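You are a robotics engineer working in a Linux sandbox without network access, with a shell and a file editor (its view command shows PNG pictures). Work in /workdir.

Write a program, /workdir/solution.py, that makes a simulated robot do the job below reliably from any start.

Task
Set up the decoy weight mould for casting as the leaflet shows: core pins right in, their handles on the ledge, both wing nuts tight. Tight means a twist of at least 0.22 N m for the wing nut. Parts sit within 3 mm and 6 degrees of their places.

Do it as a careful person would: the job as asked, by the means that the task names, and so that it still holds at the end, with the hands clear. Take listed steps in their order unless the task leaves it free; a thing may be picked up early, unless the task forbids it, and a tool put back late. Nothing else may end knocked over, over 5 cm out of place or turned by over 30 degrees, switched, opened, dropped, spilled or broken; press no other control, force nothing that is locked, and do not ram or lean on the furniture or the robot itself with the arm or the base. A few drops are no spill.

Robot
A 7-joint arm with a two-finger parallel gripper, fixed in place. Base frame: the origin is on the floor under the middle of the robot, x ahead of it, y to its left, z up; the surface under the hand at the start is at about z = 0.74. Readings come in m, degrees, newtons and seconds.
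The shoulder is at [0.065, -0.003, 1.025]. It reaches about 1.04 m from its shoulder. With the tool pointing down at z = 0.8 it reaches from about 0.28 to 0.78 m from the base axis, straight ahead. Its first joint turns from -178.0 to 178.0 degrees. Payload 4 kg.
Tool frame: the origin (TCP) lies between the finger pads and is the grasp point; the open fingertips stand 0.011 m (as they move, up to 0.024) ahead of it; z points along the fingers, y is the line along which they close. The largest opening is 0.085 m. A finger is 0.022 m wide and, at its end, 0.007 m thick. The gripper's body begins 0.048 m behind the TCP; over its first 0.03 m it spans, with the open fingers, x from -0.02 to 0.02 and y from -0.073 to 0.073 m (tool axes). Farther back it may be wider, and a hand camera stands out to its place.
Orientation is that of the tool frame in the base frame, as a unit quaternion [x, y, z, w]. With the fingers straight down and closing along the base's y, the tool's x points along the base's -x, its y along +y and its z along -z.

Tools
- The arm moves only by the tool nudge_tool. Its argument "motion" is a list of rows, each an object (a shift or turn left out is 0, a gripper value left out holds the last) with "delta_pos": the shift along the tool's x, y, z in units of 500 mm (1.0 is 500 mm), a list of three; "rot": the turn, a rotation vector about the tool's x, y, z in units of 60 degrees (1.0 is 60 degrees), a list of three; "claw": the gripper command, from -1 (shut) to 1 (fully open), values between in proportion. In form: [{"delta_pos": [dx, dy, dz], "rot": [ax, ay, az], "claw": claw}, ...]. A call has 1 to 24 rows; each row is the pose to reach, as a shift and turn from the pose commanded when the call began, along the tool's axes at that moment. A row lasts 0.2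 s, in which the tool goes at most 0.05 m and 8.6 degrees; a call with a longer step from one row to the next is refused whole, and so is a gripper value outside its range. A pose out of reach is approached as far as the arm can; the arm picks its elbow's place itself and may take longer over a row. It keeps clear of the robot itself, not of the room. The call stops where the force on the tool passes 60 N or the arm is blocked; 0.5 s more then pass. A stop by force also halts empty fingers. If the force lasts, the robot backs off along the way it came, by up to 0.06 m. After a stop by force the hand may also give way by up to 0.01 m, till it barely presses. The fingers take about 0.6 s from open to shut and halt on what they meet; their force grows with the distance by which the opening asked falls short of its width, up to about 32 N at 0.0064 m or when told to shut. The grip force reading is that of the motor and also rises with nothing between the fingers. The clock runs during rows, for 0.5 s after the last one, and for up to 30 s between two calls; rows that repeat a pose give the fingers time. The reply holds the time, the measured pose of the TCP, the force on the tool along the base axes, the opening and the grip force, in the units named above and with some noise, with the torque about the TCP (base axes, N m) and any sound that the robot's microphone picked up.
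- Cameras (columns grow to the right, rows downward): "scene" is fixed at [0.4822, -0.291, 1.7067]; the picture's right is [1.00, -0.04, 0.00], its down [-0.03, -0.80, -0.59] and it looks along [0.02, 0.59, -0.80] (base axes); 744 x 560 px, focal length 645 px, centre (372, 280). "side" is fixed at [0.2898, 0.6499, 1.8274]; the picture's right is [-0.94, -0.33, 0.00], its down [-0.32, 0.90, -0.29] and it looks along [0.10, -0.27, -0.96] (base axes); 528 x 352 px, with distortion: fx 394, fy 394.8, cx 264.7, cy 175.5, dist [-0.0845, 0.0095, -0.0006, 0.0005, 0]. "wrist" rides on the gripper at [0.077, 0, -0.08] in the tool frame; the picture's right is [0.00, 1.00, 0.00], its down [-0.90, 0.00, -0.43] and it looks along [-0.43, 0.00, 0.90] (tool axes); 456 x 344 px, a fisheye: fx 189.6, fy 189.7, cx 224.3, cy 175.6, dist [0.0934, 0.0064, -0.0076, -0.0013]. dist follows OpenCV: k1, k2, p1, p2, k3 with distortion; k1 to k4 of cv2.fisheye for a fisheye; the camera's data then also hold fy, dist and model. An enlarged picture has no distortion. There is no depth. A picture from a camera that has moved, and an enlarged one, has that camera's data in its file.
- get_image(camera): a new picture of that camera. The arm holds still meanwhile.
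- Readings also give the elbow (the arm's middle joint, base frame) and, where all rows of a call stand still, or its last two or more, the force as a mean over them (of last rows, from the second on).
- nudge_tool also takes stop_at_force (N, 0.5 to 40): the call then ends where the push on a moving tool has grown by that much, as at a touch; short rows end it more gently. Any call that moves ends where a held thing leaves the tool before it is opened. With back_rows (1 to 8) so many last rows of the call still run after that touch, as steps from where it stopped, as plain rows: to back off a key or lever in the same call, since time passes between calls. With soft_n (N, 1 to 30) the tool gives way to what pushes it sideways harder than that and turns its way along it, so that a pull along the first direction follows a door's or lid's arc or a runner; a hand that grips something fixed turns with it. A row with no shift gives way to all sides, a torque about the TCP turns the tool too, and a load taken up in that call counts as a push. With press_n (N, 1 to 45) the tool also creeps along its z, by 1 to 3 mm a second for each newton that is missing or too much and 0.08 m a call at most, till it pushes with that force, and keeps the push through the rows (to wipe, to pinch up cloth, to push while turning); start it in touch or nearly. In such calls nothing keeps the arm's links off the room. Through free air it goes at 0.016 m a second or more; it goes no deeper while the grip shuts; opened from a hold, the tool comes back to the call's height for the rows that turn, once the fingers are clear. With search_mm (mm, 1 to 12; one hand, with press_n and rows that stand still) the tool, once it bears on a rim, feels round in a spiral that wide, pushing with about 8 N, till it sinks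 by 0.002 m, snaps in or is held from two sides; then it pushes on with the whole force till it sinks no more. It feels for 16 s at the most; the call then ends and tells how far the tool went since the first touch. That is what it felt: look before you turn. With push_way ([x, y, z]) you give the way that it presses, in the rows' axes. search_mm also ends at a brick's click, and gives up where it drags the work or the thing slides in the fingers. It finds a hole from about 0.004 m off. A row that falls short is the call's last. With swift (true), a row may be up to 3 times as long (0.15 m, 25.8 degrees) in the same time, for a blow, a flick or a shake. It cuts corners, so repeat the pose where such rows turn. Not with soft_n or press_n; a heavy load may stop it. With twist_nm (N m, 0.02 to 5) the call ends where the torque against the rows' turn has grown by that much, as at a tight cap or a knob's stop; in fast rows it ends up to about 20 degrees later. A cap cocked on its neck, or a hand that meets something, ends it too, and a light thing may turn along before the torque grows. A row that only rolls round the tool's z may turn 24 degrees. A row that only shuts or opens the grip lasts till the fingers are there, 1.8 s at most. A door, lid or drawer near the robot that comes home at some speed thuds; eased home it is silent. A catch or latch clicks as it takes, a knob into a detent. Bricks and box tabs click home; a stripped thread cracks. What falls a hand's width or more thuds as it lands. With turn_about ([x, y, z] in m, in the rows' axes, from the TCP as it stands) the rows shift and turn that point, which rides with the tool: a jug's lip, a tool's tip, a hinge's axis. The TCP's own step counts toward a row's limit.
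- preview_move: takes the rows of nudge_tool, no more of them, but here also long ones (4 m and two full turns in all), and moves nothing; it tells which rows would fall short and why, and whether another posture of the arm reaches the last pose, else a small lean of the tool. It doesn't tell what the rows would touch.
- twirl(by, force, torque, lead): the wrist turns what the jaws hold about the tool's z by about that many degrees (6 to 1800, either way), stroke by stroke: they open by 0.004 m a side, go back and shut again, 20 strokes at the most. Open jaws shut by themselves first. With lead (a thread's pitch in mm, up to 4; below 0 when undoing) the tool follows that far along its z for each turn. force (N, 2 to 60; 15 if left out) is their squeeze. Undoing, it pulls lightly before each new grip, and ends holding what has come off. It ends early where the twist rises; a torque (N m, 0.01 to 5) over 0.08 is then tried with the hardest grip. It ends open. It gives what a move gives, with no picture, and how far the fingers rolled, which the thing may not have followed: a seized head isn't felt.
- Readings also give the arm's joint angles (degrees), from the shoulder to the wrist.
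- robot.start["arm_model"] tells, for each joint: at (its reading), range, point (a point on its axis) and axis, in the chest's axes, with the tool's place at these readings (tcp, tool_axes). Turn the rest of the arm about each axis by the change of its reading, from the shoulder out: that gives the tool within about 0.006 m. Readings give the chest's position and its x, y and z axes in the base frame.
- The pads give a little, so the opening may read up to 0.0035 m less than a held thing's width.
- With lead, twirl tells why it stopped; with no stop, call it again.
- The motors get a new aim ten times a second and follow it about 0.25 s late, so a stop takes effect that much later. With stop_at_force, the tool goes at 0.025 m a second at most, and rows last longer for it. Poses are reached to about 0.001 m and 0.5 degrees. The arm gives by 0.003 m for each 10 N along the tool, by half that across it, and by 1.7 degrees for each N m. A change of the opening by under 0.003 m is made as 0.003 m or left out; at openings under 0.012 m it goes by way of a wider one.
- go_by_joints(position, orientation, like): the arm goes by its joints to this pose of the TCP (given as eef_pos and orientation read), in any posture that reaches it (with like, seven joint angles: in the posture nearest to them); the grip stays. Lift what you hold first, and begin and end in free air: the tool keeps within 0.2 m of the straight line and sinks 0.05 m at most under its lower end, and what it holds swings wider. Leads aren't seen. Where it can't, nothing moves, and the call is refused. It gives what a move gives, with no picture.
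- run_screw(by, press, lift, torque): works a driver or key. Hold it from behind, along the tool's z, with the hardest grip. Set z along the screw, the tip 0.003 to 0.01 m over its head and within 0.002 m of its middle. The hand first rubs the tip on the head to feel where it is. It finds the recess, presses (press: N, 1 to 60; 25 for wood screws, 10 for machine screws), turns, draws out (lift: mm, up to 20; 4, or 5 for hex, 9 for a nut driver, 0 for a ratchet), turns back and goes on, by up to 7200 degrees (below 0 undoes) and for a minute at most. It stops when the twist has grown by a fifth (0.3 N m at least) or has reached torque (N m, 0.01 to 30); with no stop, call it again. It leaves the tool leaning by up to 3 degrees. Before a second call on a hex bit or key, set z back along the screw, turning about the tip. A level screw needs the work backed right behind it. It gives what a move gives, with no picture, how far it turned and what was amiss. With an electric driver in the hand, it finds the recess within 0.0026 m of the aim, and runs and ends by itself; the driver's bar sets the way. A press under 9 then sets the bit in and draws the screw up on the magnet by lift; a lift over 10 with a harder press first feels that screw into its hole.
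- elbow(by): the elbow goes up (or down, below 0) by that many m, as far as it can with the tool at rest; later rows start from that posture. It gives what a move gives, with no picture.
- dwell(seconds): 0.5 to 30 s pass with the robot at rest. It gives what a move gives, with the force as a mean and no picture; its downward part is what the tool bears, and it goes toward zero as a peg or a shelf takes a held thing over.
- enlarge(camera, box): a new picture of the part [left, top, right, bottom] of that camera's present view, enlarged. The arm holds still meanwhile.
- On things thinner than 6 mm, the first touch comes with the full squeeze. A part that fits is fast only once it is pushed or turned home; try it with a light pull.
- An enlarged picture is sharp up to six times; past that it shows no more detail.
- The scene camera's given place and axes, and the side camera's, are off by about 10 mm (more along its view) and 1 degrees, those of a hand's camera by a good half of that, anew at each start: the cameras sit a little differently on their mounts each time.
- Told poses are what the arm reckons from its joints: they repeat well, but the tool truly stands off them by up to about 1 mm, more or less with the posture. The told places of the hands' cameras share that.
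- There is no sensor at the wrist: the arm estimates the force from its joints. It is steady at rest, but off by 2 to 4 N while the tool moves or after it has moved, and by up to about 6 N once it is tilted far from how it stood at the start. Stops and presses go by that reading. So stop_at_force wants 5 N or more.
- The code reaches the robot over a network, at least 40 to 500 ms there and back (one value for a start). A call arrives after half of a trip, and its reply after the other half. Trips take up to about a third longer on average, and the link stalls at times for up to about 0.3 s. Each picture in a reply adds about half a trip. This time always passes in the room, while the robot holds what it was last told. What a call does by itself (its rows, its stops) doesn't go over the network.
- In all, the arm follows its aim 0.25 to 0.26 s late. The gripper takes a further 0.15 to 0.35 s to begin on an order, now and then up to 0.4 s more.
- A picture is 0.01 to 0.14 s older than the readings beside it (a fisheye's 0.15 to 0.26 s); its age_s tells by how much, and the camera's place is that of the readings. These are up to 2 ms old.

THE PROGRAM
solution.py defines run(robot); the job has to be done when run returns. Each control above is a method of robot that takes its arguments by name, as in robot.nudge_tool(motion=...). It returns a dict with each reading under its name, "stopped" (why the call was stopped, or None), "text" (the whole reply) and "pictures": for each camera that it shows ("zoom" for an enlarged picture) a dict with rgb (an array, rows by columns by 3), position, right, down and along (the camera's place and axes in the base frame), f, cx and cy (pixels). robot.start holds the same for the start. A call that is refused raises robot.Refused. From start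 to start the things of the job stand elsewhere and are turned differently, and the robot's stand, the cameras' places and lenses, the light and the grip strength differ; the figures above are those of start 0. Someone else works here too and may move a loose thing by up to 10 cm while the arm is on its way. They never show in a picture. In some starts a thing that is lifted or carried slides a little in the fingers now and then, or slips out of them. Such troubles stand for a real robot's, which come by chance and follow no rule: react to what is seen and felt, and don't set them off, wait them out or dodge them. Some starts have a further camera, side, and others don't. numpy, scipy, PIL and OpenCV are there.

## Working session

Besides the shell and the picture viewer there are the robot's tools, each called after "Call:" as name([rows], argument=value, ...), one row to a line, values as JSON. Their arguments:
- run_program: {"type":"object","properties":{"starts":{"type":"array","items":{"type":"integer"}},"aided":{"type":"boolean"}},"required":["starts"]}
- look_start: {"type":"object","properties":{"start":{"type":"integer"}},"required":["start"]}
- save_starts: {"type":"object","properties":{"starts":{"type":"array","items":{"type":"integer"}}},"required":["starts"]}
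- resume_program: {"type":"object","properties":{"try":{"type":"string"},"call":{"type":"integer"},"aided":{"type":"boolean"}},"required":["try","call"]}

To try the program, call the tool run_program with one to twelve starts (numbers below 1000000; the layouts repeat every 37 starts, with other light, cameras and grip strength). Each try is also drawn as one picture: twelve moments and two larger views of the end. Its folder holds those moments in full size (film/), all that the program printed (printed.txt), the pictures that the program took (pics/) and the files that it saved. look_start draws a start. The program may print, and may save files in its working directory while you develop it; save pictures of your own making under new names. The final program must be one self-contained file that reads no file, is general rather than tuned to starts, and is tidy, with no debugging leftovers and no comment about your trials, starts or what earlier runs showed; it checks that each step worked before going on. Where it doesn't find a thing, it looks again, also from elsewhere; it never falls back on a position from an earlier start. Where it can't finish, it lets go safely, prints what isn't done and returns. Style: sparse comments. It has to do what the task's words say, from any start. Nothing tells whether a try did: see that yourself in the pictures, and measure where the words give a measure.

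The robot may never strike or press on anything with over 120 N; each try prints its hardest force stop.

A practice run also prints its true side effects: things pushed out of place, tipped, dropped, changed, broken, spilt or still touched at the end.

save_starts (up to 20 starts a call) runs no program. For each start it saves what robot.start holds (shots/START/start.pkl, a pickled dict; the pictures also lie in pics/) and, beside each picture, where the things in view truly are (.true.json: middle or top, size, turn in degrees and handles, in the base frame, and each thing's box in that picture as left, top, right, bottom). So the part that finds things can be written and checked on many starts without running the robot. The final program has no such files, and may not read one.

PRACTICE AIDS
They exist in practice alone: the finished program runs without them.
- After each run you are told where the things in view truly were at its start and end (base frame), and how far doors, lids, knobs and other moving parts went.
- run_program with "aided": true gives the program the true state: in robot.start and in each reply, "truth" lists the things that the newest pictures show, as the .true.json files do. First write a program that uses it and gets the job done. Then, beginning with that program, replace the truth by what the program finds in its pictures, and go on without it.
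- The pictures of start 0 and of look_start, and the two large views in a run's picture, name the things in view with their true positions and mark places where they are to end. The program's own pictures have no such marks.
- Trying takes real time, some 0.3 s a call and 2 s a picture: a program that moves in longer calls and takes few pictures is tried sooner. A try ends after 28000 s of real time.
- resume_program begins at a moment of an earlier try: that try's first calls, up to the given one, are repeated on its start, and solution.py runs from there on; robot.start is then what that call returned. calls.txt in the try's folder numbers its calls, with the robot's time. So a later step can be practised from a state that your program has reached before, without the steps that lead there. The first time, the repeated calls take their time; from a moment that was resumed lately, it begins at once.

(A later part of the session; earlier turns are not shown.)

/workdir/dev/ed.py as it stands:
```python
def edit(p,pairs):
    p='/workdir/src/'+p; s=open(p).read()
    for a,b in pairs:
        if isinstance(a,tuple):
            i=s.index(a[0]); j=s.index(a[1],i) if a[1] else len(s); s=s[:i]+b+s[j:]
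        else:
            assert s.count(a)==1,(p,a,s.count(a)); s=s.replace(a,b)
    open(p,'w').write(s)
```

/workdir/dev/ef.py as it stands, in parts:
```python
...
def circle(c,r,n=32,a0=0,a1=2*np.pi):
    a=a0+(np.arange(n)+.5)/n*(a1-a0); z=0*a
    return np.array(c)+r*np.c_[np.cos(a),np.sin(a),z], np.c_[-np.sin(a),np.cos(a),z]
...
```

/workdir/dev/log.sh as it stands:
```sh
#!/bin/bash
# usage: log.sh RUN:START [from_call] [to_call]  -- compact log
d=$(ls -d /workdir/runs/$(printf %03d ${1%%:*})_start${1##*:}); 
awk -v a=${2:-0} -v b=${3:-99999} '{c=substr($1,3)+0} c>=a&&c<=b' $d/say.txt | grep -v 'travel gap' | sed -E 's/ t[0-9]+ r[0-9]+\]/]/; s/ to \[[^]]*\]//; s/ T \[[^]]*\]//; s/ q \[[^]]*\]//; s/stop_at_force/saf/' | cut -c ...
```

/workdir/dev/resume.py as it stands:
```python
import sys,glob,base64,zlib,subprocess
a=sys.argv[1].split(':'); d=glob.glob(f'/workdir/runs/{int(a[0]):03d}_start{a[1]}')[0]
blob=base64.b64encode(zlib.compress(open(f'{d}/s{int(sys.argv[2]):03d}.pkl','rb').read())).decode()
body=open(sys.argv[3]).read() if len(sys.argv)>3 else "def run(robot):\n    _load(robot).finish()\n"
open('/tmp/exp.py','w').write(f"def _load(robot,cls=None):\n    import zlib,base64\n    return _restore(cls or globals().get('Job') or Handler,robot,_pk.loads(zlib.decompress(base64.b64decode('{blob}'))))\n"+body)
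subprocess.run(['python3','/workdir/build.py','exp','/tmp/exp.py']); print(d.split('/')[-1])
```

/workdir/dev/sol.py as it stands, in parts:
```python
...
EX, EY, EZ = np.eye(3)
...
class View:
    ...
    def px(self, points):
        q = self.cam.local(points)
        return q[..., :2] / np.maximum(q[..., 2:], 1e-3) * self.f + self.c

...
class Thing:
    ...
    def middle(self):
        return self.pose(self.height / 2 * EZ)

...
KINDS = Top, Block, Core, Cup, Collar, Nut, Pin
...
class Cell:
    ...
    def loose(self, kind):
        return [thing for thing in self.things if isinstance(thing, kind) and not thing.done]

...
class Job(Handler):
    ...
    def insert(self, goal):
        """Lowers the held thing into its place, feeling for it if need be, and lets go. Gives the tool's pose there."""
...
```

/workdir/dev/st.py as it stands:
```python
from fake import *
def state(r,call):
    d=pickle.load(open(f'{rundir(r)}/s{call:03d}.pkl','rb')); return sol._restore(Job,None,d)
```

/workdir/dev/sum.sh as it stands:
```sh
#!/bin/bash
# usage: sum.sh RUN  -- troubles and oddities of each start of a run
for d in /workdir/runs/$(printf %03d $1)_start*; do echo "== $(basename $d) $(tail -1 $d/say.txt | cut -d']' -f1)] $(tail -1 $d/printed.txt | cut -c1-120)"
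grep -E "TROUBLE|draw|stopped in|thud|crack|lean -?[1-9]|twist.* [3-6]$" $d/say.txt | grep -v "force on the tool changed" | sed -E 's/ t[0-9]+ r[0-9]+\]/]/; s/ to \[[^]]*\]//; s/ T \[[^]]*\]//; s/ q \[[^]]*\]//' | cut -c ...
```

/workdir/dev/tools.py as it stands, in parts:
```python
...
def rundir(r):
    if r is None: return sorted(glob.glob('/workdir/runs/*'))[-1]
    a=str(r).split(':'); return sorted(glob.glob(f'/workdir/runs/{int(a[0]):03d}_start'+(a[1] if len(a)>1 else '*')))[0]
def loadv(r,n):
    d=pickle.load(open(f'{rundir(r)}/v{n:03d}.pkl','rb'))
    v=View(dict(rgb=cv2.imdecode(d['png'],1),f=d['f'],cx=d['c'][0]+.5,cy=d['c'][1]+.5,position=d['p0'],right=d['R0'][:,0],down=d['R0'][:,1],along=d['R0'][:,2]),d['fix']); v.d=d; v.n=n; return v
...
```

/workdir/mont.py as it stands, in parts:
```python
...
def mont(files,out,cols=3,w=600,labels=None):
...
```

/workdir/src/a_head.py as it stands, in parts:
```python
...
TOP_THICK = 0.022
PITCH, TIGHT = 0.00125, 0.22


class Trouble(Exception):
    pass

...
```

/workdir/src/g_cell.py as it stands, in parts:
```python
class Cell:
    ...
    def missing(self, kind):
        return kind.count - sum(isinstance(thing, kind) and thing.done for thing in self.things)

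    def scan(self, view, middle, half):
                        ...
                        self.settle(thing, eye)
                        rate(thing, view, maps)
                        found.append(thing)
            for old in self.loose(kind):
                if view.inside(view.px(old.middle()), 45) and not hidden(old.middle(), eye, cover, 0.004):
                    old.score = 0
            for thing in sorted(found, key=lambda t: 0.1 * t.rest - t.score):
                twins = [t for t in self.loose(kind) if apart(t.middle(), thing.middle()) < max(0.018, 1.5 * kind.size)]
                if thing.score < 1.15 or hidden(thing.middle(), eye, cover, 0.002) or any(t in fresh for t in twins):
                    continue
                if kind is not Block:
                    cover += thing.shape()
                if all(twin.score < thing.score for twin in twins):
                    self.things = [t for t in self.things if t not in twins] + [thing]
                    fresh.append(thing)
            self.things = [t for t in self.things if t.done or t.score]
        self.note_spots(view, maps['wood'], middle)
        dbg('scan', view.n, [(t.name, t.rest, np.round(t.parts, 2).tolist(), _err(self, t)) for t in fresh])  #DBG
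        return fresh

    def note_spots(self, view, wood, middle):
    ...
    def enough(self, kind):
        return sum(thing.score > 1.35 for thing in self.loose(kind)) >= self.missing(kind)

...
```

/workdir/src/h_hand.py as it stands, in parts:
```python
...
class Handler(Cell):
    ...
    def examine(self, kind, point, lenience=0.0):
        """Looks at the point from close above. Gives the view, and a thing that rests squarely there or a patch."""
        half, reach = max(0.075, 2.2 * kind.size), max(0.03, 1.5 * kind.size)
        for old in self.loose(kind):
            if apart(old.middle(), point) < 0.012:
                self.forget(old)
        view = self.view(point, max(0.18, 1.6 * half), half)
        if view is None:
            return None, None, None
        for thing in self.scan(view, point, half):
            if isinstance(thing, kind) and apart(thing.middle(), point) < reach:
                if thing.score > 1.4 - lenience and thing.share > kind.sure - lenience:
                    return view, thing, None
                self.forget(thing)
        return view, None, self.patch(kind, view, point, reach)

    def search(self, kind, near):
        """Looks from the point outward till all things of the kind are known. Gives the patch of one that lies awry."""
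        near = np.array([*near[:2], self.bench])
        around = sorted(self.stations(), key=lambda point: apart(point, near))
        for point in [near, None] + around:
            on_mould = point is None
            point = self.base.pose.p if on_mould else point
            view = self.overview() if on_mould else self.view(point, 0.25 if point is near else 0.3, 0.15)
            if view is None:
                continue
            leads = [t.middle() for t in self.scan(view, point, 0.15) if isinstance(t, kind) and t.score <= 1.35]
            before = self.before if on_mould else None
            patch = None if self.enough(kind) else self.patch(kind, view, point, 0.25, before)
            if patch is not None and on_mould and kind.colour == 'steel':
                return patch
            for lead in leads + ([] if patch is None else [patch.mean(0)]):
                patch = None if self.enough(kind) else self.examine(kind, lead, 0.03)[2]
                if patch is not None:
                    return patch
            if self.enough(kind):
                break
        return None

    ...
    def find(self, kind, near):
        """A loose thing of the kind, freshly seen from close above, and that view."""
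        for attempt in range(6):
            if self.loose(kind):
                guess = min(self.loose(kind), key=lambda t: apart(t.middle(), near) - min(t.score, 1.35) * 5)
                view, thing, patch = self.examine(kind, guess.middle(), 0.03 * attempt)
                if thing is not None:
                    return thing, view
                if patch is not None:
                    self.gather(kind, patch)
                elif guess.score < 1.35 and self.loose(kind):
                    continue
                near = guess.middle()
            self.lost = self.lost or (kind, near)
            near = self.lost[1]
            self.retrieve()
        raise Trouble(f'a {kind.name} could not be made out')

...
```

Call:
run_program(starts=[113,116,119,126,127,130], aided=true)

```text
start 113: the program ran to its end; ended at 991 s after 481 calls; force stops 0; side effects: none; picture: runs/026_start113/film.png
truly, at the start (base frame, m): guide pin middle [0.475, 0.245, 0.756], turned -67.0 degrees; guide pin middle [0.54, 0.076, 0.76], turned -96.0 degrees; core pin middle [0.372, 0.314, 0.748], turned 134.0 degrees; pouring cup middle [0.508, 0.286, 0.755], turned -131.0 degrees; core pin middle [0.399, 0.212, 0.748], turned -147.0 degrees; pouring cup middle [0.604, -0.087, 0.755], turned 57.0 degrees; core pin middle [0.372, 0.12, 0.748], turned 59.0 degrees; pouring cup middle [0.342, -0.049, 0.755], turned -126.0 degrees; core pin middle [0.401, 0.022, 0.748], turned 56.0 degrees; pouring cup middle [0.526, -0.307, 0.755], turned 39.0 degrees; mould top middle [0.655, -0.473, 0.751], turned 8.0 degrees; brass collar middle [0.655, -0.036, 0.744], turned 8.0 degrees; brass collar middle [0.41, -0.484, 0.744], turned 93.0 degrees; wing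 nut middle [0.396, -0.339, 0.75], turned 119.0 degrees; wing nut middle [0.464, -0.525, 0.75], turned -53.0 degrees; pin block middle [0.567, 0.123, 0.746], turned -96.0 degrees
truly, at the end (base frame, m): guide pin middle [0.516, -0.2, 0.766], turned -125.0 degrees; core pin middle [0.513, -0.178, 0.766], turned -90.0 degrees; pouring cup middle [0.53, -0.178, 0.794], turned 126.0 degrees; core pin middle [0.512, -0.146, 0.766], turned -91.0 degrees; pouring cup middle [0.53, -0.082, 0.794], turned 42.0 degrees; core pin middle [0.513, -0.114, 0.766], turned -91.0 degrees; pouring cup middle [0.53, -0.114, 0.794], turned 173.0 degrees; core pin middle [0.513, -0.082, 0.766], turned -91.0 degrees; pouring cup middle [0.53, -0.147, 0.794], turned -7.0 degrees; mould top middle [0.53, -0.131, 0.777], turned -90.0 degrees; brass collar middle [0.531, -0.038, 0.792], turned 10.0 degrees; brass collar middle [0.53, -0.221, 0.792], turned 123.0 degrees; wing nut middle [0.53, -0.038, 0.806], turned -116.0 degrees; wing nut middle [0.53, -0.222, 0.806], turned 67.0 degrees; decoy weight mould leaflet middle [0.805, -0.023, 0.873], turned -88.0 degrees; pin block middle [0.567, 0.123, 0.746], turned -96.0 degrees
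The mould is set up.

start 116: the program ran to its end; ended at 878 s after 475 calls; force stops 0; side effects: none; picture: runs/026_start116/film.png
truly, at the start (base frame, m): guide pin middle [0.315, 0.512, 0.76], turned -45.0 degrees; guide pin middle [0.373, 0.381, 0.756], turned -4.0 degrees; core pin middle [0.18, 0.447, 0.748], turned 144.0 degrees; pouring cup middle [0.138, 0.538, 0.755], turned -96.0 degrees; core pin middle [0.177, 0.377, 0.748], turned -44.0 degrees; pouring cup middle [0.616, 0.35, 0.755], turned -166.0 degrees; core pin middle [0.253, 0.328, 0.748], turned -42.0 degrees; pouring cup middle [0.33, 0.653, 0.755], turned 22.0 degrees; core pin middle [0.36, 0.166, 0.748], turned -126.0 degrees; pouring cup middle [0.316, 0.432, 0.755], turned -72.0 degrees; mould top middle [0.723, 0.035, 0.751], turned 152.0 degrees; brass collar middle [0.557, 0.088, 0.744], turned 22.0 degrees; brass collar middle [0.513, 0.142, 0.744], turned 16.0 degrees; wing nut middle [0.477, 0.024, 0.75], turned -122.0 degrees; wing nut middle [0.686, -0.085, 0.75], turned 174.0 degrees; pin block middle [0.366, 0.492, 0.746], turned -45.0 degrees
truly, at the end (base frame, m): guide pin middle [0.578, 0.223, 0.766], turned -75.0 degrees; guide pin middle [0.498, 0.342, 0.766], turned -18.0 degrees; core pin middle [0.56, 0.237, 0.766], turned -45.0 degrees; pouring cup middle [0.572, 0.25, 0.794], turned 159.0 degrees; core pin middle [0.537, 0.26, 0.766], turned -46.0 degrees; pouring cup middle [0.505, 0.318, 0.794], turned -151.0 degrees; core pin middle [0.514, 0.281, 0.766], turned -45.0 degrees; pouring cup middle [0.549, 0.273, 0.794], turned -84.0 degrees; core pin middle [0.491, 0.305, 0.766], turned -46.0 degrees; pouring cup middle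 [0.527, 0.294, 0.794], turned -142.0 degrees; mould top middle [0.538, 0.284, 0.777], turned 135.0 degrees; brass collar middle [0.603, 0.218, 0.792], turned 22.0 degrees; brass collar middle [0.473, 0.349, 0.792], turned 46.0 degrees; wing nut middle [0.472, 0.348, 0.806], turned -72.0 degrees; wing nut middle [0.602, 0.218, 0.806], turned -105.0 degrees; decoy weight mould leaflet middle [0.679, 0.483, 0.873], turned -44.0 degrees
The mould is set up.

start 119: the program ran to its end; ended at 415 s after 200 calls; force stops 0; side effects: none; picture: runs/026_start119/film.png
truly, at the start (base frame, m): guide pin middle [0.369, 0.521, 0.76], turned -65.0 degrees; guide pin middle [0.662, 0.328, 0.756], turned -177.0 degrees; core pin middle [0.279, 0.412, 0.748], turned 97.0 degrees; pouring cup middle [0.506, 0.168, 0.755], turned -47.0 degrees; core pin middle [0.32, 0.339, 0.748], turned -56.0 degrees; pouring cup middle [0.511, 0.437, 0.751], turned -63.0 degrees; core pin middle [0.352, 0.298, 0.748], turned -42.0 degrees; pouring cup middle [0.417, 0.205, 0.755], turned 119.0 degrees; core pin middle [0.392, 0.266, 0.748], turned -42.0 degrees; pouring cup middle [0.621, 0.438, 0.755], turned -161.0 degrees; mould top middle [0.964, 0.046, 0.751], turned -91.0 degrees; brass collar middle [0.764, 0.066, 0.744], turned 146.0 degrees; brass collar middle [0.761, 0.293, 0.744], turned 22.0 degrees; wing nut middle [0.742, 0.014, 0.75], turned -120.0 degrees; wing nut middle [0.751, -0.136, 0.75], turned -52.0 degrees; pin block middle [0.41, 0.485, 0.746], turned -65.0 degrees
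truly, at the end (base frame, m): guide pin middle [0.683, 0.188, 0.766], turned -108.0 degrees; guide pin middle [0.604, 0.307, 0.766], turned -176.0 degrees; core pin middle [0.665, 0.201, 0.766], turned -45.0 degrees; pouring cup middle [0.506, 0.168, 0.755], turned -47.0 degrees; core pin middle [0.642, 0.225, 0.766], turned -46.0 degrees; pouring cup middle [0.511, 0.437, 0.751], turned -63.0 degrees; core pin middle [0.62, 0.247, 0.766], turned -46.0 degrees; pouring cup middle [0.417, 0.205, 0.755], turned 119.0 degrees; core pin middle [0.597, 0.27, 0.766], turned -45.0 degrees; pouring cup middle [0.621, 0.438, 0.755], turned -161.0 degrees; mould top middle [0.964, 0.046, 0.751], turned -91.0 degrees; brass collar middle [0.6, 0.12, 0.744], turned 159.0 degrees; brass collar middle [0.761, 0.293, 0.744], turned 22.0 degrees; wing nut middle [0.599, 0.06, 0.75], turned -173.0 degrees; wing nut middle [0.751, -0.136, 0.75], turned -52.0 degrees; decoy weight mould leaflet middle [0.855, 0.451, 0.873], turned -49.0 degrees
Stopped, as a guide pin was not found. Not fitted: mould top, brass collar, brass collar, wing nut, wing nut, pouring cup, pouring cup, pouring cup, pouring cup.

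start 126: the program ran to its end; ended at 1077 s after 544 calls; force stops 0; side effects: none; picture: runs/026_start126/film.png
truly, at the start (base frame, m): guide pin middle [0.488, 0.086, 0.76], turned -94.0 degrees; guide pin middle [0.452, -0.062, 0.756], turned 151.0 degrees; core pin middle [0.362, 0.127, 0.748], turned -68.0 degrees; pouring cup middle [0.351, 0.205, 0.755], turned 94.0 degrees; core pin middle [0.397, 0.066, 0.748], turned -91.0 degrees; pouring cup middle [0.644, -0.019, 0.755], turned -154.0 degrees; core pin middle [0.369, -0.024, 0.748], turned -122.0 degrees; pouring cup middle [0.64, -0.147, 0.755], turned -66.0 degrees; core pin middle [0.392, -0.115, 0.748], turned -83.0 degrees; pouring cup middle [0.628, -0.234, 0.755], turned -110.0 degrees; mould top middle [0.568, -0.656, 0.751], turned -146.0 degrees; brass collar middle [0.561, -0.481, 0.744], turned -167.0 degrees; brass collar middle [0.404, -0.439, 0.744], turned 26.0 degrees; wing nut middle [0.371, -0.515, 0.75], turned 76.0 degrees; wing nut middle [0.438, -0.621, 0.75], turned 96.0 degrees; pin block middle [0.507, 0.035, 0.746], turned -94.0 degrees
truly, at the end (base frame, m): guide pin middle [0.516, -0.3, 0.766], turned -98.0 degrees; core pin middle [0.512, -0.278, 0.766], turned -90.0 degrees; pouring cup middle [0.53, -0.278, 0.794], turned -9.0 degrees; core pin middle [0.512, -0.246, 0.766], turned -91.0 degrees; pouring cup middle [0.531, -0.246, 0.794], turned 138.0 degrees; core pin middle [0.512, -0.214, 0.766], turned -90.0 degrees; pouring cup middle [0.53, -0.214, 0.794], turned -128.0 degrees; core pin middle [0.513, -0.182, 0.766], turned -91.0 degrees; pouring cup middle [0.53, -0.182, 0.794], turned 53.0 degrees; mould top middle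 [0.53, -0.23, 0.777], turned -90.0 degrees; brass collar middle [0.53, -0.323, 0.792], turned -152.0 degrees; brass collar middle [0.531, -0.139, 0.792], turned 57.0 degrees; wing nut middle [0.53, -0.138, 0.806], turned -117.0 degrees; wing nut middle [0.53, -0.322, 0.806], turned -122.0 degrees; decoy weight mould leaflet middle [0.809, -0.156, 0.873], turned -85.0 degrees; pin block middle [0.507, 0.035, 0.746], turned -94.0 degrees
The mould is set up.

start 127: the program ran to its end; ended at 945 s after 452 calls; force stops 0; side effects: none; picture: runs/026_start127/film.png
truly, at the start (base frame, m): guide pin middle [0.326, 0.58, 0.76], turned -37.0 degrees; guide pin middle [0.631, 0.458, 0.756], turned 25.0 degrees; core pin middle [0.239, 0.589, 0.748], turned -129.0 degrees; pouring cup middle [0.189, 0.472, 0.755], turned 10.0 degrees; core pin middle [0.299, 0.445, 0.748], turned -44.0 degrees; pouring cup middle [0.575, 0.495, 0.755], turned 170.0 degrees; core pin middle [0.34, 0.409, 0.748], turned -31.0 degrees; pouring cup middle [0.263, 0.695, 0.755], turned -146.0 degrees; core pin middle [0.408, 0.323, 0.748], turned -135.0 degrees; pouring cup middle [0.454, 0.371, 0.755], turned 115.0 degrees; mould top middle [0.545, 0.222, 0.751], turned -21.0 degrees; brass collar middle [0.781, 0.202, 0.744], turned 29.0 degrees; brass collar middle [0.682, 0.137, 0.744], turned 104.0 degrees; wing nut middle [0.631, 0.057, 0.75], turned -94.0 degrees; wing nut middle [0.749, 0.039, 0.75], turned 94.0 degrees; pin block middle [0.379, 0.568, 0.746], turned -37.0 degrees
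truly, at the end (base frame, m): guide pin middle [0.648, 0.294, 0.766], turned -64.0 degrees; guide pin middle [0.569, 0.413, 0.766], turned -5.0 degrees; core pin middle [0.63, 0.308, 0.766], turned -45.0 degrees; pouring cup middle [0.619, 0.343, 0.794], turned -97.0 degrees; core pin middle [0.607, 0.331, 0.766], turned -46.0 degrees; pouring cup middle [0.574, 0.388, 0.794], turned 139.0 degrees; core pin middle [0.584, 0.353, 0.766], turned -45.0 degrees; pouring cup middle [0.643, 0.32, 0.794], turned 109.0 degrees; core pin middle [0.562, 0.376, 0.766], turned -46.0 degrees; pouring cup middle [0.598, 0.365, 0.794], turned 39.0 degrees; mould top middle [0.608, 0.354, 0.777], turned -45.0 degrees; brass collar middle [0.673, 0.289, 0.792], turned 45.0 degrees; brass collar middle [0.544, 0.419, 0.792], turned 134.0 degrees; wing nut middle [0.543, 0.419, 0.806], turned -48.0 degrees; wing nut middle [0.673, 0.288, 0.806], turned -90.0 degrees; decoy weight mould leaflet middle [0.767, 0.566, 0.873], turned -58.0 degrees
The mould is set up.

start 130: the program ran to its end; ended at 977 s after 517 calls; force stops 0; side effects: none; picture: runs/026_start130/film.png
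truly, at the start (base frame, m): guide pin middle [0.335, 0.569, 0.76], turned -52.0 degrees; guide pin middle [0.396, 0.49, 0.76], turned -52.0 degrees; core pin middle [0.19, 0.439, 0.748], turned -31.0 degrees; pouring cup middle [0.242, 0.507, 0.755], turned -48.0 degrees; core pin middle [0.191, 0.379, 0.748], turned -46.0 degrees; pouring cup middle [0.151, 0.491, 0.755], turned -145.0 degrees; core pin middle [0.284, 0.441, 0.748], turned -21.0 degrees; pouring cup middle [0.201, 0.608, 0.755], turned -6.0 degrees; core pin middle [0.397, 0.189, 0.748], turned -4.0 degrees; pouring cup middle [0.269, 0.281, 0.755], turned 167.0 degrees; mould top middle [0.893, 0.102, 0.751], turned 35.0 degrees; brass collar middle [0.559, 0.388, 0.744], turned -68.0 degrees; brass collar middle [0.763, 0.116, 0.744], turned -144.0 degrees; wing nut middle [0.499, 0.067, 0.75], turned 37.0 degrees; wing nut middle [0.691, -0.11, 0.75], turned -156.0 degrees
truly, at the end (base frame, m): guide pin middle [0.577, 0.224, 0.766], turned -80.0 degrees; core pin middle [0.559, 0.238, 0.766], turned -45.0 degrees; pouring cup middle [0.526, 0.296, 0.794], turned -141.0 degrees; core pin middle [0.536, 0.26, 0.766], turned -45.0 degrees; pouring cup middle [0.548, 0.273, 0.794], turned 111.0 degrees; core pin middle [0.513, 0.283, 0.766], turned -45.0 degrees; pouring cup middle [0.571, 0.25, 0.794], turned -110.0 degrees; core pin middle [0.491, 0.305, 0.766], turned -45.0 degrees; pouring cup middle [0.503, 0.318, 0.794], turned -111.0 degrees; mould top middle [0.537, 0.284, 0.777], turned -45.0 degrees; brass collar middle [0.472, 0.349, 0.792], turned -67.0 degrees; brass collar middle [0.602, 0.219, 0.792], turned -144.0 degrees; wing nut middle [0.472, 0.348, 0.806], turned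 143.0 degrees; wing nut middle [0.602, 0.218, 0.806], turned -90.0 degrees; decoy weight mould leaflet middle [0.678, 0.535, 0.873], turned -39.0 degrees; pin block middle [0.383, 0.543, 0.746], turned -52.0 degrees
The mould is set up.
```

```bash
cd /workdir/dev; ./sum.sh 26 | grep -v "plan .* lean"
```

```text
== 026_start113 [c481 t991 r1156] The mould is set up.
[c311] twist 0.88 -0.0625 high 0.0003634 stroke 11 [0.65,0.64,0.94] 3
[c400] twist 0.37 -0.0775 high 0.0004456 stroke 11 [0.36,0.36,0.45] 3
[c401] twist 0.44 -0.0775 high 0.0004392 stroke 11 [0.36,0.36,0.45,0.52] 4
== 026_start116 [c475 t878 r1027] The mould is set up.
[c299] twist 0.23 -0.135 high 0.0003695 stroke 11 [0.46,0.56,0.36] 3
[c393] twist 0.49 -0.1625 high 0.0003001 stroke 11 [0.72,0.58,0.65] 3
== 026_start119 [c200 t414 r464] Stopped, as a guide pin was not found. Not fitted: mould top, brass collar, brass collar, wing nut, wing nut, pouring cu
[c153] draw 1.615 21 hooked True wing nut
[c167] draw 1.615 21 hooked True brass collar
[c181] draw 1.615 21 hooked True guide pin
[c189] TROUBLE a guide pin was not found
[c191] TROUBLE a guide pin was not found
[c193] TROUBLE a guide pin was not found
[c195] TROUBLE a guide pin was not found
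[c197] TROUBLE a guide pin was not found
[c199] TROUBLE a guide pin was not found
== 026_start126 [c544 t1077 r1213] The mould is set up.
[c65] rows 24  err [-95.1,156.2,-6.4] [-0.2,0.2,13.8] F [-1.1,-0.3,0.2] w 0 stopped in row 5: the held thing left the tool 
[c66] TROUBLE a guide pin slipped out of the fingers
[c149] rows 24  err [-81.2,96.8,-6.2] [0.4,-0.2,2.7] F [0.6,-0.7,0.2] w 0 stopped in row 11: the held thing left the tool 
[c150] TROUBLE a core pin slipped out of the fingers
[c188] draw 0.6388 11 hooked True None
[c262] rows 24  err [1.7,-137.9,0.8] [0.3,0.2,-41.7] F [-0.8,-1.2,-0.9] w 0 stopped in row 11: the held thing left the tool 
[c263] TROUBLE a wing nut slipped out of the fingers
[c352] twist 0.36 -0.1033 high 0.0004034 stroke 11 [0.42,0.33,0.46] 3
[c353] twist 0.35 -0.1033 high 0.0003966 stroke 11 [0.42,0.33,0.46,0.45] 4
[c354] twist 0.51 -0.1033 high 0.0003903 stroke 11 [0.42,0.33,0.46,0.45,0.61] 5
[c442] twist 0.32 -0.05917 high 0.000458 stroke 11 [0.33,0.46,0.38] 3
[c443] twist 0.42 -0.05917 high 0.0004502 stroke 11 [0.33,0.46,0.38,0.48] 4
== 026_start127 [c452 t944 r1099] The mould is set up.
[c285] twist 0.51 -0.0625 high 0.000454 stroke 11 [0.44,0.42,0.57] 3
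[c373] twist 0.54 -0.0675 high 0.000354 stroke 11 [0.58,0.72,0.61] 3
== 026_start130 [c517 t976 r1173] The mould is set up.
[c169] draw 0.3186 17 hooked False None
[c311] twist 0.71 -0.05417 high 0.0004717 stroke 11 [0.76,0.69,0.76] 3
[c402] twist 0.53 0.009167 high 0.0003457 stroke 11 [0.47,0.47,0.52] 3
```

```bash
cd /workdir/dev; W=330 ./log.sh 26:119 0 200 | grep -E "scan.*guide pin|draw|TROUBLE" | cut -c1-330 | head -14; python3 - <<'E'
from st import *
import glob
S=sorted(int(f[-7:-4]) for f in glob.glob(rundir('26:119')+'/s*.pkl') if f[-7:-4].isdigit()); print(S)
j=state('26:119',[s for s in S if s<153][-1])
for t in j.things:
    if not t.done: print(t.name,t.rest,round(t.score,2),t.middle().round(3))
E
```

```text
[c21] scan 9 [('brass collar', 0, [1.0, 0.85], [0.8, 0.9, -0.1]), ('guide pin', 0, [1.0, 0.55], [0.4, -0.7, -0.1]), ('guide pin', 0, [0.74, 0.44], [-67.6, 30.0, -0.1]), ('guide pin', 0, [0.71, 0.44], [30.1, -200.2, -1.1])]
[c23] scan 10 [('mould top', 0, [0.81, 0.81], [1.3, 1.9, -0.1]), ('brass collar', 0, [1.0, 0.87], [1.0, -0.7, -0.1]), ('wing nut', 0, [0.69, 0.68], [2.2, -0.8, -0.1]), ('guide pin', 0, [0.74, 0.47], [103.6, -148.3, -0.1])]
[c27] scan 12 [('wing nut', 0, [1.0, 0.68], [0.8, -1.6, -0.1]), ('guide pin', 0, [0.91, 0.28], [274.0, -385.8, -0.1])]
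[c31] scan 14 [('pin block', 0, [0.9, 0.85], [2.0, 0.6, 0.4]), ('guide pin', 0, [1.0, 0.68], [1.6, -0.1, -0.6])]
[c37] scan 17 [('guide pin', 0, [1.0, 0.73], [0.1, -0.3, -0.1])]
[c56] scan 24 [('pin block', 0, [0.93, 0.93], [0.6, 0.5, 0.4]), ('guide pin', 0, [1.0, 0.68], [0.1, 0.1, -0.6])]
[c153] draw 1.615 21 hooked True wing nut
[c167] draw 1.615 21 hooked True brass collar
[c181] draw 1.615 21 hooked True guide pin
[c189] TROUBLE a guide pin was not found
[c191] TROUBLE a guide pin was not found
[c193] TROUBLE a guide pin was not found
[c195] TROUBLE a guide pin was not found
[c197] TROUBLE a guide pin was not found
[33, 44, 51, 65, 72, 82, 89, 99, 106, 116, 123, 135, 142, 189, 191, 193, 195, 197]
pouring cup 0 1.66 [0.506 0.168 0.755]
pouring cup 0 1.78 [0.622 0.439 0.755]
pouring cup 1 1.71 [0.512 0.437 0.752]
brass collar 0 1.85 [0.762 0.294 0.744]
guide pin 0 1.15 [0.692 0.128 0.755]
guide pin 0 1.21 [0.766 0.18  0.756]
brass collar 0 1.85 [0.763 0.067 0.744]
wing nut 0 1.61 [0.742 0.015 0.75 ]
wing nut 0 1.68 [ 0.752 -0.138  0.75 ]
guide pin 0 1.19 [ 0.936 -0.058  0.756]
mould top 0 1.77 [0.963 0.046 0.751]
pin block 0 1.86 [0.411 0.485 0.746]
pouring cup 0 1.66 [0.418 0.205 0.755]
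```

```bash
cd /workdir/dev; python3 - <<'E'
from st import *
j=state('26:119',142)
P=np.array([t.pose(t.height*EZ) for t in j.loose(Pin)])
ims=[]
for n in (9,10,12):
    v=loadv('26:119',n); im=v.rgb.copy()
    for u in v.px(P): cv2.circle(im,tuple(np.round(u).astype(int).clip(-999,2999)),16,(0,255,0),1)
    ims.append(im)
mont.mont(ims,'/workdir/m1.png',3,460)
for d in sorted(glob.glob('/workdir/runs/02[4-6]*')):
    r='%d:%s'%(int(d.split('/')[-1][:3]),d.split('start')[-1])
    S=sorted(int(f[-7:-4]) for f in glob.glob(d+'/s*.pkl') if f[-7:-4].isdigit())
    j=state(r,S[0]); print(r,S[0],[(t.name,t.rest,round(t.score,2)) for t in j.things if not t.done and t.score<1.4],[k.name for k in KINDS if len([t for t in j.loose(k) if t.score>1.35])!=k.count])
E
```

```text
24:37 35 [] []
24:41 35 [] []
24:46 47 [('pouring cup', 0, np.float64(1.33)), ('wing nut', 1, np.float64(1.19)), ('wing nut', 1, np.float64(1.16)), ('wing nut', 1, np.float64(1.16)), ('pin block', 0, np.float64(1.28))] ['pouring cup']
24:54 29 [] []
25:80 32 [('wing nut', 1, np.float64(1.17))] []
25:81 33 [('guide pin', 0, np.float64(1.21))] []
25:84 35 [] []
25:85 32 [('wing nut', 1, np.float64(1.15)), ('wing nut', 1, np.float64(1.15)), ('guide pin', 0, np.float64(1.18))] []
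25:86 31 [('guide pin', 0, np.float64(1.19)), ('guide pin', 0, np.float64(1.16))] []
25:88 35 [] []
26:113 50 [('guide pin', 0, np.float64(1.19)), ('pouring cup', 0, np.float64(1.31)), ('guide pin', 0, np.float64(1.21)), ('pouring cup', 0, np.float64(1.3))] ['pouring cup']
26:116 34 [('guide pin', 0, np.float64(1.17))] []
26:119 33 [('guide pin', 0, np.float64(1.18)), ('guide pin', 0, np.float64(1.15)), ('guide pin', 0, np.float64(1.21)), ('guide pin', 0, np.float64(1.19))] []
26:126 34 [('guide pin', 0, np.float64(1.18))] []
26:127 33 [('wing nut', 1, np.float64(1.18))] []
26:130 33 [('guide pin', 0, np.float64(1.18)), ('wing nut', 1, np.float64(1.22))] []
```

View /workdir/m1.png

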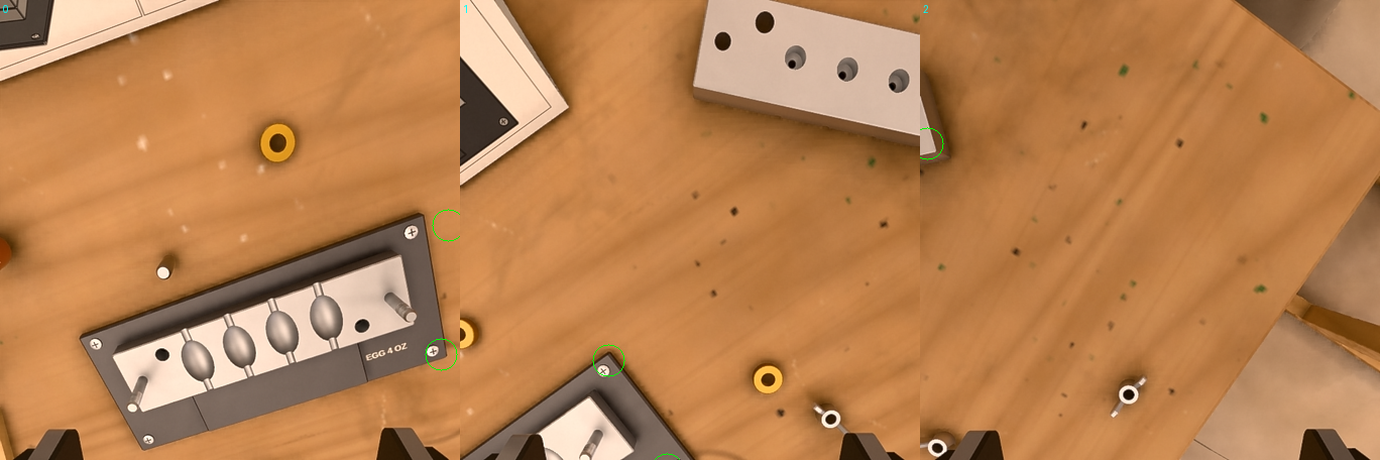

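```bash
cd /workdir/dev; cat > /tmp/p3.py <<'E'
import sys; sys.path.insert(0,'/workdir/dev')
from ed import edit
edit('g_cell.py',[
("""            self.things = [t for t in self.things if t.done or t.score]
""","""            least = np.inf if not self.missing(kind) else CERTAIN if self.enough(kind) else 0
            self.things = [t for t in self.things if t not in self.loose(kind) or t.score > least]
"""),
("        return fresh\n","        return [thing for thing in fresh if thing in self.things]\n"),
("thing.score < 1.15 or","thing.score < DOUBTFUL or"),
("sum(thing.score > 1.35 for","sum(thing.score > CERTAIN for"),
])
edit('h_hand.py',[
("t.score <= 1.35]","t.score <= CERTAIN]"),
("min(t.score, 1.35) * 5","min(t.score, CERTAIN) * 5"),
("guess.score < 1.35 and","guess.score < CERTAIN and"),
("thing.score > 1.4 - lenience","thing.score > CERTAIN + 0.05 - lenience"),
])
edit('a_head.py',[("PITCH, TIGHT = 0.00125, 0.22\n","PITCH, TIGHT = 0.00125, 0.22\n\n# Scores of a match by colours and edges, out of 2.\nDOUBTFUL, CERTAIN = 1.15, 1.35\n")])
E
python3 /tmp/p3.py; python3 resume.py 26:119 142;  for f in ../src/*.py; do grep -v '#DBG' $f | awk -v f=$f 'length>120{print f": "length": "$0}'; done
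```

```text
026_start119
../src/g_cell.py: 121:                 if thing.score < DOUBTFUL or hidden(thing.middle(), eye, cover, 0.002) or any(t in fresh for t in twins):
```

Call:
resume_program(try="026_start119", call=142, aided=true)

```text
start 119: the program ran to its end; ended at 1139 s after 391 calls; force stops 0; side effects: none; picture: runs/027_start119/film.png
truly, at the start (base frame, m): guide pin middle [0.369, 0.521, 0.76], turned -65.0 degrees; guide pin middle [0.662, 0.328, 0.756], turned -177.0 degrees; core pin middle [0.279, 0.412, 0.748], turned 97.0 degrees; pouring cup middle [0.506, 0.168, 0.755], turned -47.0 degrees; core pin middle [0.32, 0.339, 0.748], turned -56.0 degrees; pouring cup middle [0.511, 0.437, 0.751], turned -63.0 degrees; core pin middle [0.352, 0.298, 0.748], turned -42.0 degrees; pouring cup middle [0.417, 0.205, 0.755], turned 119.0 degrees; core pin middle [0.392, 0.266, 0.748], turned -42.0 degrees; pouring cup middle [0.621, 0.438, 0.755], turned -161.0 degrees; mould top middle [0.964, 0.046, 0.751], turned -91.0 degrees; brass collar middle [0.764, 0.066, 0.744], turned 146.0 degrees; brass collar middle [0.761, 0.293, 0.744], turned 22.0 degrees; wing nut middle [0.742, 0.014, 0.75], turned -120.0 degrees; wing nut middle [0.751, -0.136, 0.75], turned -52.0 degrees; pin block middle [0.41, 0.485, 0.746], turned -65.0 degrees
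truly, at the end (base frame, m): guide pin middle [0.683, 0.188, 0.766], turned -107.0 degrees; core pin middle [0.665, 0.201, 0.766], turned -45.0 degrees; pouring cup middle [0.61, 0.281, 0.794], turned -38.0 degrees; core pin middle [0.643, 0.224, 0.766], turned -45.0 degrees; pouring cup middle [0.678, 0.214, 0.794], turned -163.0 degrees; core pin middle [0.62, 0.246, 0.766], turned -45.0 degrees; pouring cup middle [0.655, 0.236, 0.794], turned 60.0 degrees; core pin middle [0.598, 0.269, 0.766], turned -45.0 degrees; pouring cup middle [0.632, 0.259, 0.794], turned 126.0 degrees; mould top middle [0.644, 0.247, 0.777], turned -44.0 degrees; brass collar middle [0.709, 0.182, 0.792], turned 158.0 degrees; brass collar middle [0.579, 0.312, 0.792], turned 23.0 degrees; wing nut middle [0.578, 0.313, 0.806], turned -83.0 degrees; wing nut middle [0.708, 0.183, 0.806], turned 82.0 degrees; decoy weight mould leaflet middle [0.855, 0.451, 0.873], turned -49.0 degrees; pin block middle [0.41, 0.485, 0.746], turned -65.0 degrees
```

```bash
cd /workdir/dev; ./sum.sh 27
```

```text
== 027_start119 [c533 t1135 r1189] 
[c153] draw 1.615 21 hooked True wing nut
[c167] draw 1.615 21 hooked True brass collar
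[c181] draw 0.5278 23 hooked True None
[c188] TROUBLE row 1 steps farther than a row can; nothing moved
[c198] draw 0.3317 7 hooked False None
[c209] plan mould top lean 4 slack 0.018 cost 1.004
[c226] plan brass collar lean 8 slack 0.018 cost 1.689
[c346] twist 1.11 0.04583 high 0.0003448 stroke 11 [0.69,0.92,1.06] 3
[c438] twist 0.7 0.05 high 0.0003536 stroke 11 [0.77,0.77,0.65] 3
[c493] plan pouring cup lean -13 slack 0.018 cost 1.002
```

```bash
cd /workdir/dev; grep -E "^\[c(18[1-9]|19[0-2]) " ../runs/027_start119/say.txt | grep -v "travel gap" | cut -c1-260; W=200 ./log.sh 27:119 340 347 | cut -c1-200;  W=200 ./log.sh 27:119 490 512 | grep -v "\] rows [0-9]*  err.*w [0-9.]* *$"
```

```text
[c181 t378 r309] scan 62 [('mould top', 0, [1.0, 0.85], [0.0, 0.5, -0.1])]
[c181 t378 r309] draw 0.5278 23 hooked True None
[c182 t382 r310] rows 6  to [1.0194,0.0457,0.8117] err [0.3,0.7,-0.5] [-0.2,0.1,-0.1] F [2.51,-1.34,0.91] T [0.34,0.35,-0.04] w 0.0803 q [22,21,28,-1]  
[c183 t382 r311] standoff 63 mould top snap [0.28,-1.53,0.] 0.2478 both [0.11,-0.06,-0.41,0.,0.,0.16] 0.576 ('truth', [-0.0, -0.5, 0.1], -91.0, 0)
[c184 t385 r313] rows 9 {'stop_at_force': 8} to [1.0195,0.0456,0.7612] err [0.3,-0.2,0.1] [-0.2,-0.1,-0.2] F [1.6,-2.6,0.7] T [0.56,0.27,0.19] w 0.0803 q [22,19,25,-2]  
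[c185 t387 r314] rows 3  to [1.0195,0.0456,0.7612] err [0.1,-0.2,-0.1] [-0.2,-0.1,-0.2] F [1.64,-2.5,0.77] T [0.56,0.26,0.18] w 0.0803 q [22,19,25,-2]  
[c186 t394 r325] rows 23 {'stop_at_force': 25} to [0.7927,-0.0091,0.7586] err [89.9,50.7,12.] [11.7,-14.1,-21.4] F [-2.2,0.5,-1.4] T [0.06,-0.36,-0.19] w 0.0803 q [1,34,51,39] stopped in row 15: the force on the tool changed by as much as was asked 
[c187 t395 r327] rows 3  to [0.7927,-0.0091,0.7706] err [90.,50.3,-0.4] [0.,0.,0.] F [-1.36,0.37,-1.35] T [0.1,-0.24,-0.17] w 0.0803 q [1,34,51,39]  
[c188 t395 r327] TROUBLE row 1 steps farther than a row can; nothing moved
[c189 t400 r329] rows 15  to [0.6137,0.2309,0.9304] err [0.3,0.2,-0.] [-0.1,0.1,-0.2] F [-0.21,-1.45,-0.54] T [0.25,-0.02,0.1] w 0.0851 q [11,60,76,5]  
[c191 t400 r331] sight 65 [0.12,0.1,0.43,0.19,-0.27,-0.82] 0.507
[c191 t400 r331] confirm 65 guide pin 0 [0.21,0.09,-0.] 0.6429 0 [0.3,0.2,0.4] ('truth', [0.5, 0.4, 0.2], -176.0, 0)
[c192 t400 r332] sight 66 [-0.,0.01,-0.31,0.2,0.27,0.97] 0.5763
[c192 t400 r332] confirm 66 guide pin 0 [-0.11,-0.14,0.02] 0.7441 -0 [-0.1,-0.1,-0.3] ('truth', [-1.2, -0.9, 0.1], -108.0, 0)
[c340] rows 3 {'twist_nm': 0.7} err [-0.4,0.2,0.3] [0.2,0.,0.4] F [0.,-2.6,1.8] w 0.0148  
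[c341] rows 3 {'twist_nm': 0.7} err [-0.3,0.2,0.4] [0.1,0.1,0.7] F [-1.6,-2.5,1.6] w 0.0152  
[c341] twist 0.52 0.04583 high 0.0004116 stroke 11 [0.47] 1
[c342] rows 3 {'twist_nm': 0.7} err [-0.3,0.2,0.4] [0.1,0.1,0.6] F [-1.1,-0.2,2.3] w 0.0152  
[c342] twist 0.54 0.04583 high 0.0004052 stroke 11 [0.47,0.49] 2
[c343] rows 3 {'twist_nm': 0.7} err [-0.4,0.2,0.4] [0.1,-0.1,0.9] F [0.5,-0.5,3.6] w 0.0152  
[c344] rows 3 {'twist_nm': 0.7} err [-0.3,0.1,0.4] [0.1,0.1,1.4] F [0.8,-2.1,0.4] w 0.0159  
[c344] twist 0.74 0.04583 high 0.0003523 stroke 11 [0.69] 1
[c345] rows 3 {'twist_nm': 0.7} err [-0.4,0.1,0.4] [0.2,-0.,1.4] F [1.7,-1.7,0.6] w 0.0159  
[c345] twist 0.97 0.04583 high 0.0003486 stroke 11 [0.69,0.92] 2
[c346] rows 3 {'twist_nm': 0.7} err [-0.4,0.1,0.4] [-0.1,-0.1,1.4] F [1.6,-1.,0.7] w 0.0159  
[c346] twist 1.11 0.04583 high 0.0003448 stroke 11 [0.69,0.92,1.06] 3
[c347] rows 3  err [-0.3,0.3,-0.6] [-0.1,-0.1,-0.1] F [0.92,-0.77,-0.82] w 0.0448  
[c491] sight 115 [-0.16,-0.06,0.12,0.,0.07,0.2] 0.1992
[c491] confirm 115 pouring cup 0 [0.88,0.26,0.02] 0.7335 -0 [0.8,0.1,0.1] ('truth', [-0.3, -0.6, -0.4], 60.0, 0)
[c493] scan 116 [('pouring cup', 1, [1.0, 0.54], [0.4, 0.4, 0.6])]
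[c493] plan pouring cup lean -13 slack 0.018 cost 1.002
[c495] standoff 117 pouring cup snap [0.76,-0.63,0.] 0.5721 both [0.42,-0.73,-0.45,0.,0.,-2.26] 0.4506 ('truth', [-0.4, -0.4, -0.6], -63.0, 84)
[c497] rows 5 {'saf': 8} err [0.6,0.3,-0.4] [-0.3,-0.2,-0.1] F [-1.3,-1.4,0.9] w 0.0451  
[c498] gripped 0.0244 off [0.79,-0.16,-0.1]
[c499] rows 5 {'saf': 20} err [0.2,0.4,0.8] [0.,0.,0.] F [-0.1,-0.9,-1.1] w 0.0244  
[c501] rows 7 {'saf': 6} err [0.5,0.,6.] [0.2,0.5,0.3] F [-0.3,-3.1,1.7] w 0.0244 stopped in row 7: the force on the tool changed by as much as was asked 
[c505] scan 118 [('pouring cup', 0, [0.99, 0.83], [0.4, -76.3, 3.9])]
[c505] plan pouring cup lean 0 slack 0.018 cost 0.4926
[c506] elbow [37.4,41.2,-2.,82.9,1.6,56.,-0.9]
[c508] standoff 119 pouring cup snap [0.22,-0.78,0.] 0.6641 both [0.14,-0.82,-0.09,0.,0.,0.] 0.5191 ('truth', [-0.4, 0.3, 0.1], -89.0, 0)
[c510] rows 5 {'saf': 8} err [-0.9,0.3,0.3] [0.4,0.2,0.3] F [-0.3,-1.1,-1.8] w 0.0451  
[c511] gripped 0.0259 off [0.13,-0.66,-0.33]
[c512] rows 5 {'saf': 20} err [0.,0.8,0.7] [0.,-0.1,-0.] F [0.7,-2.9,-1.1] w 0.0259  
```

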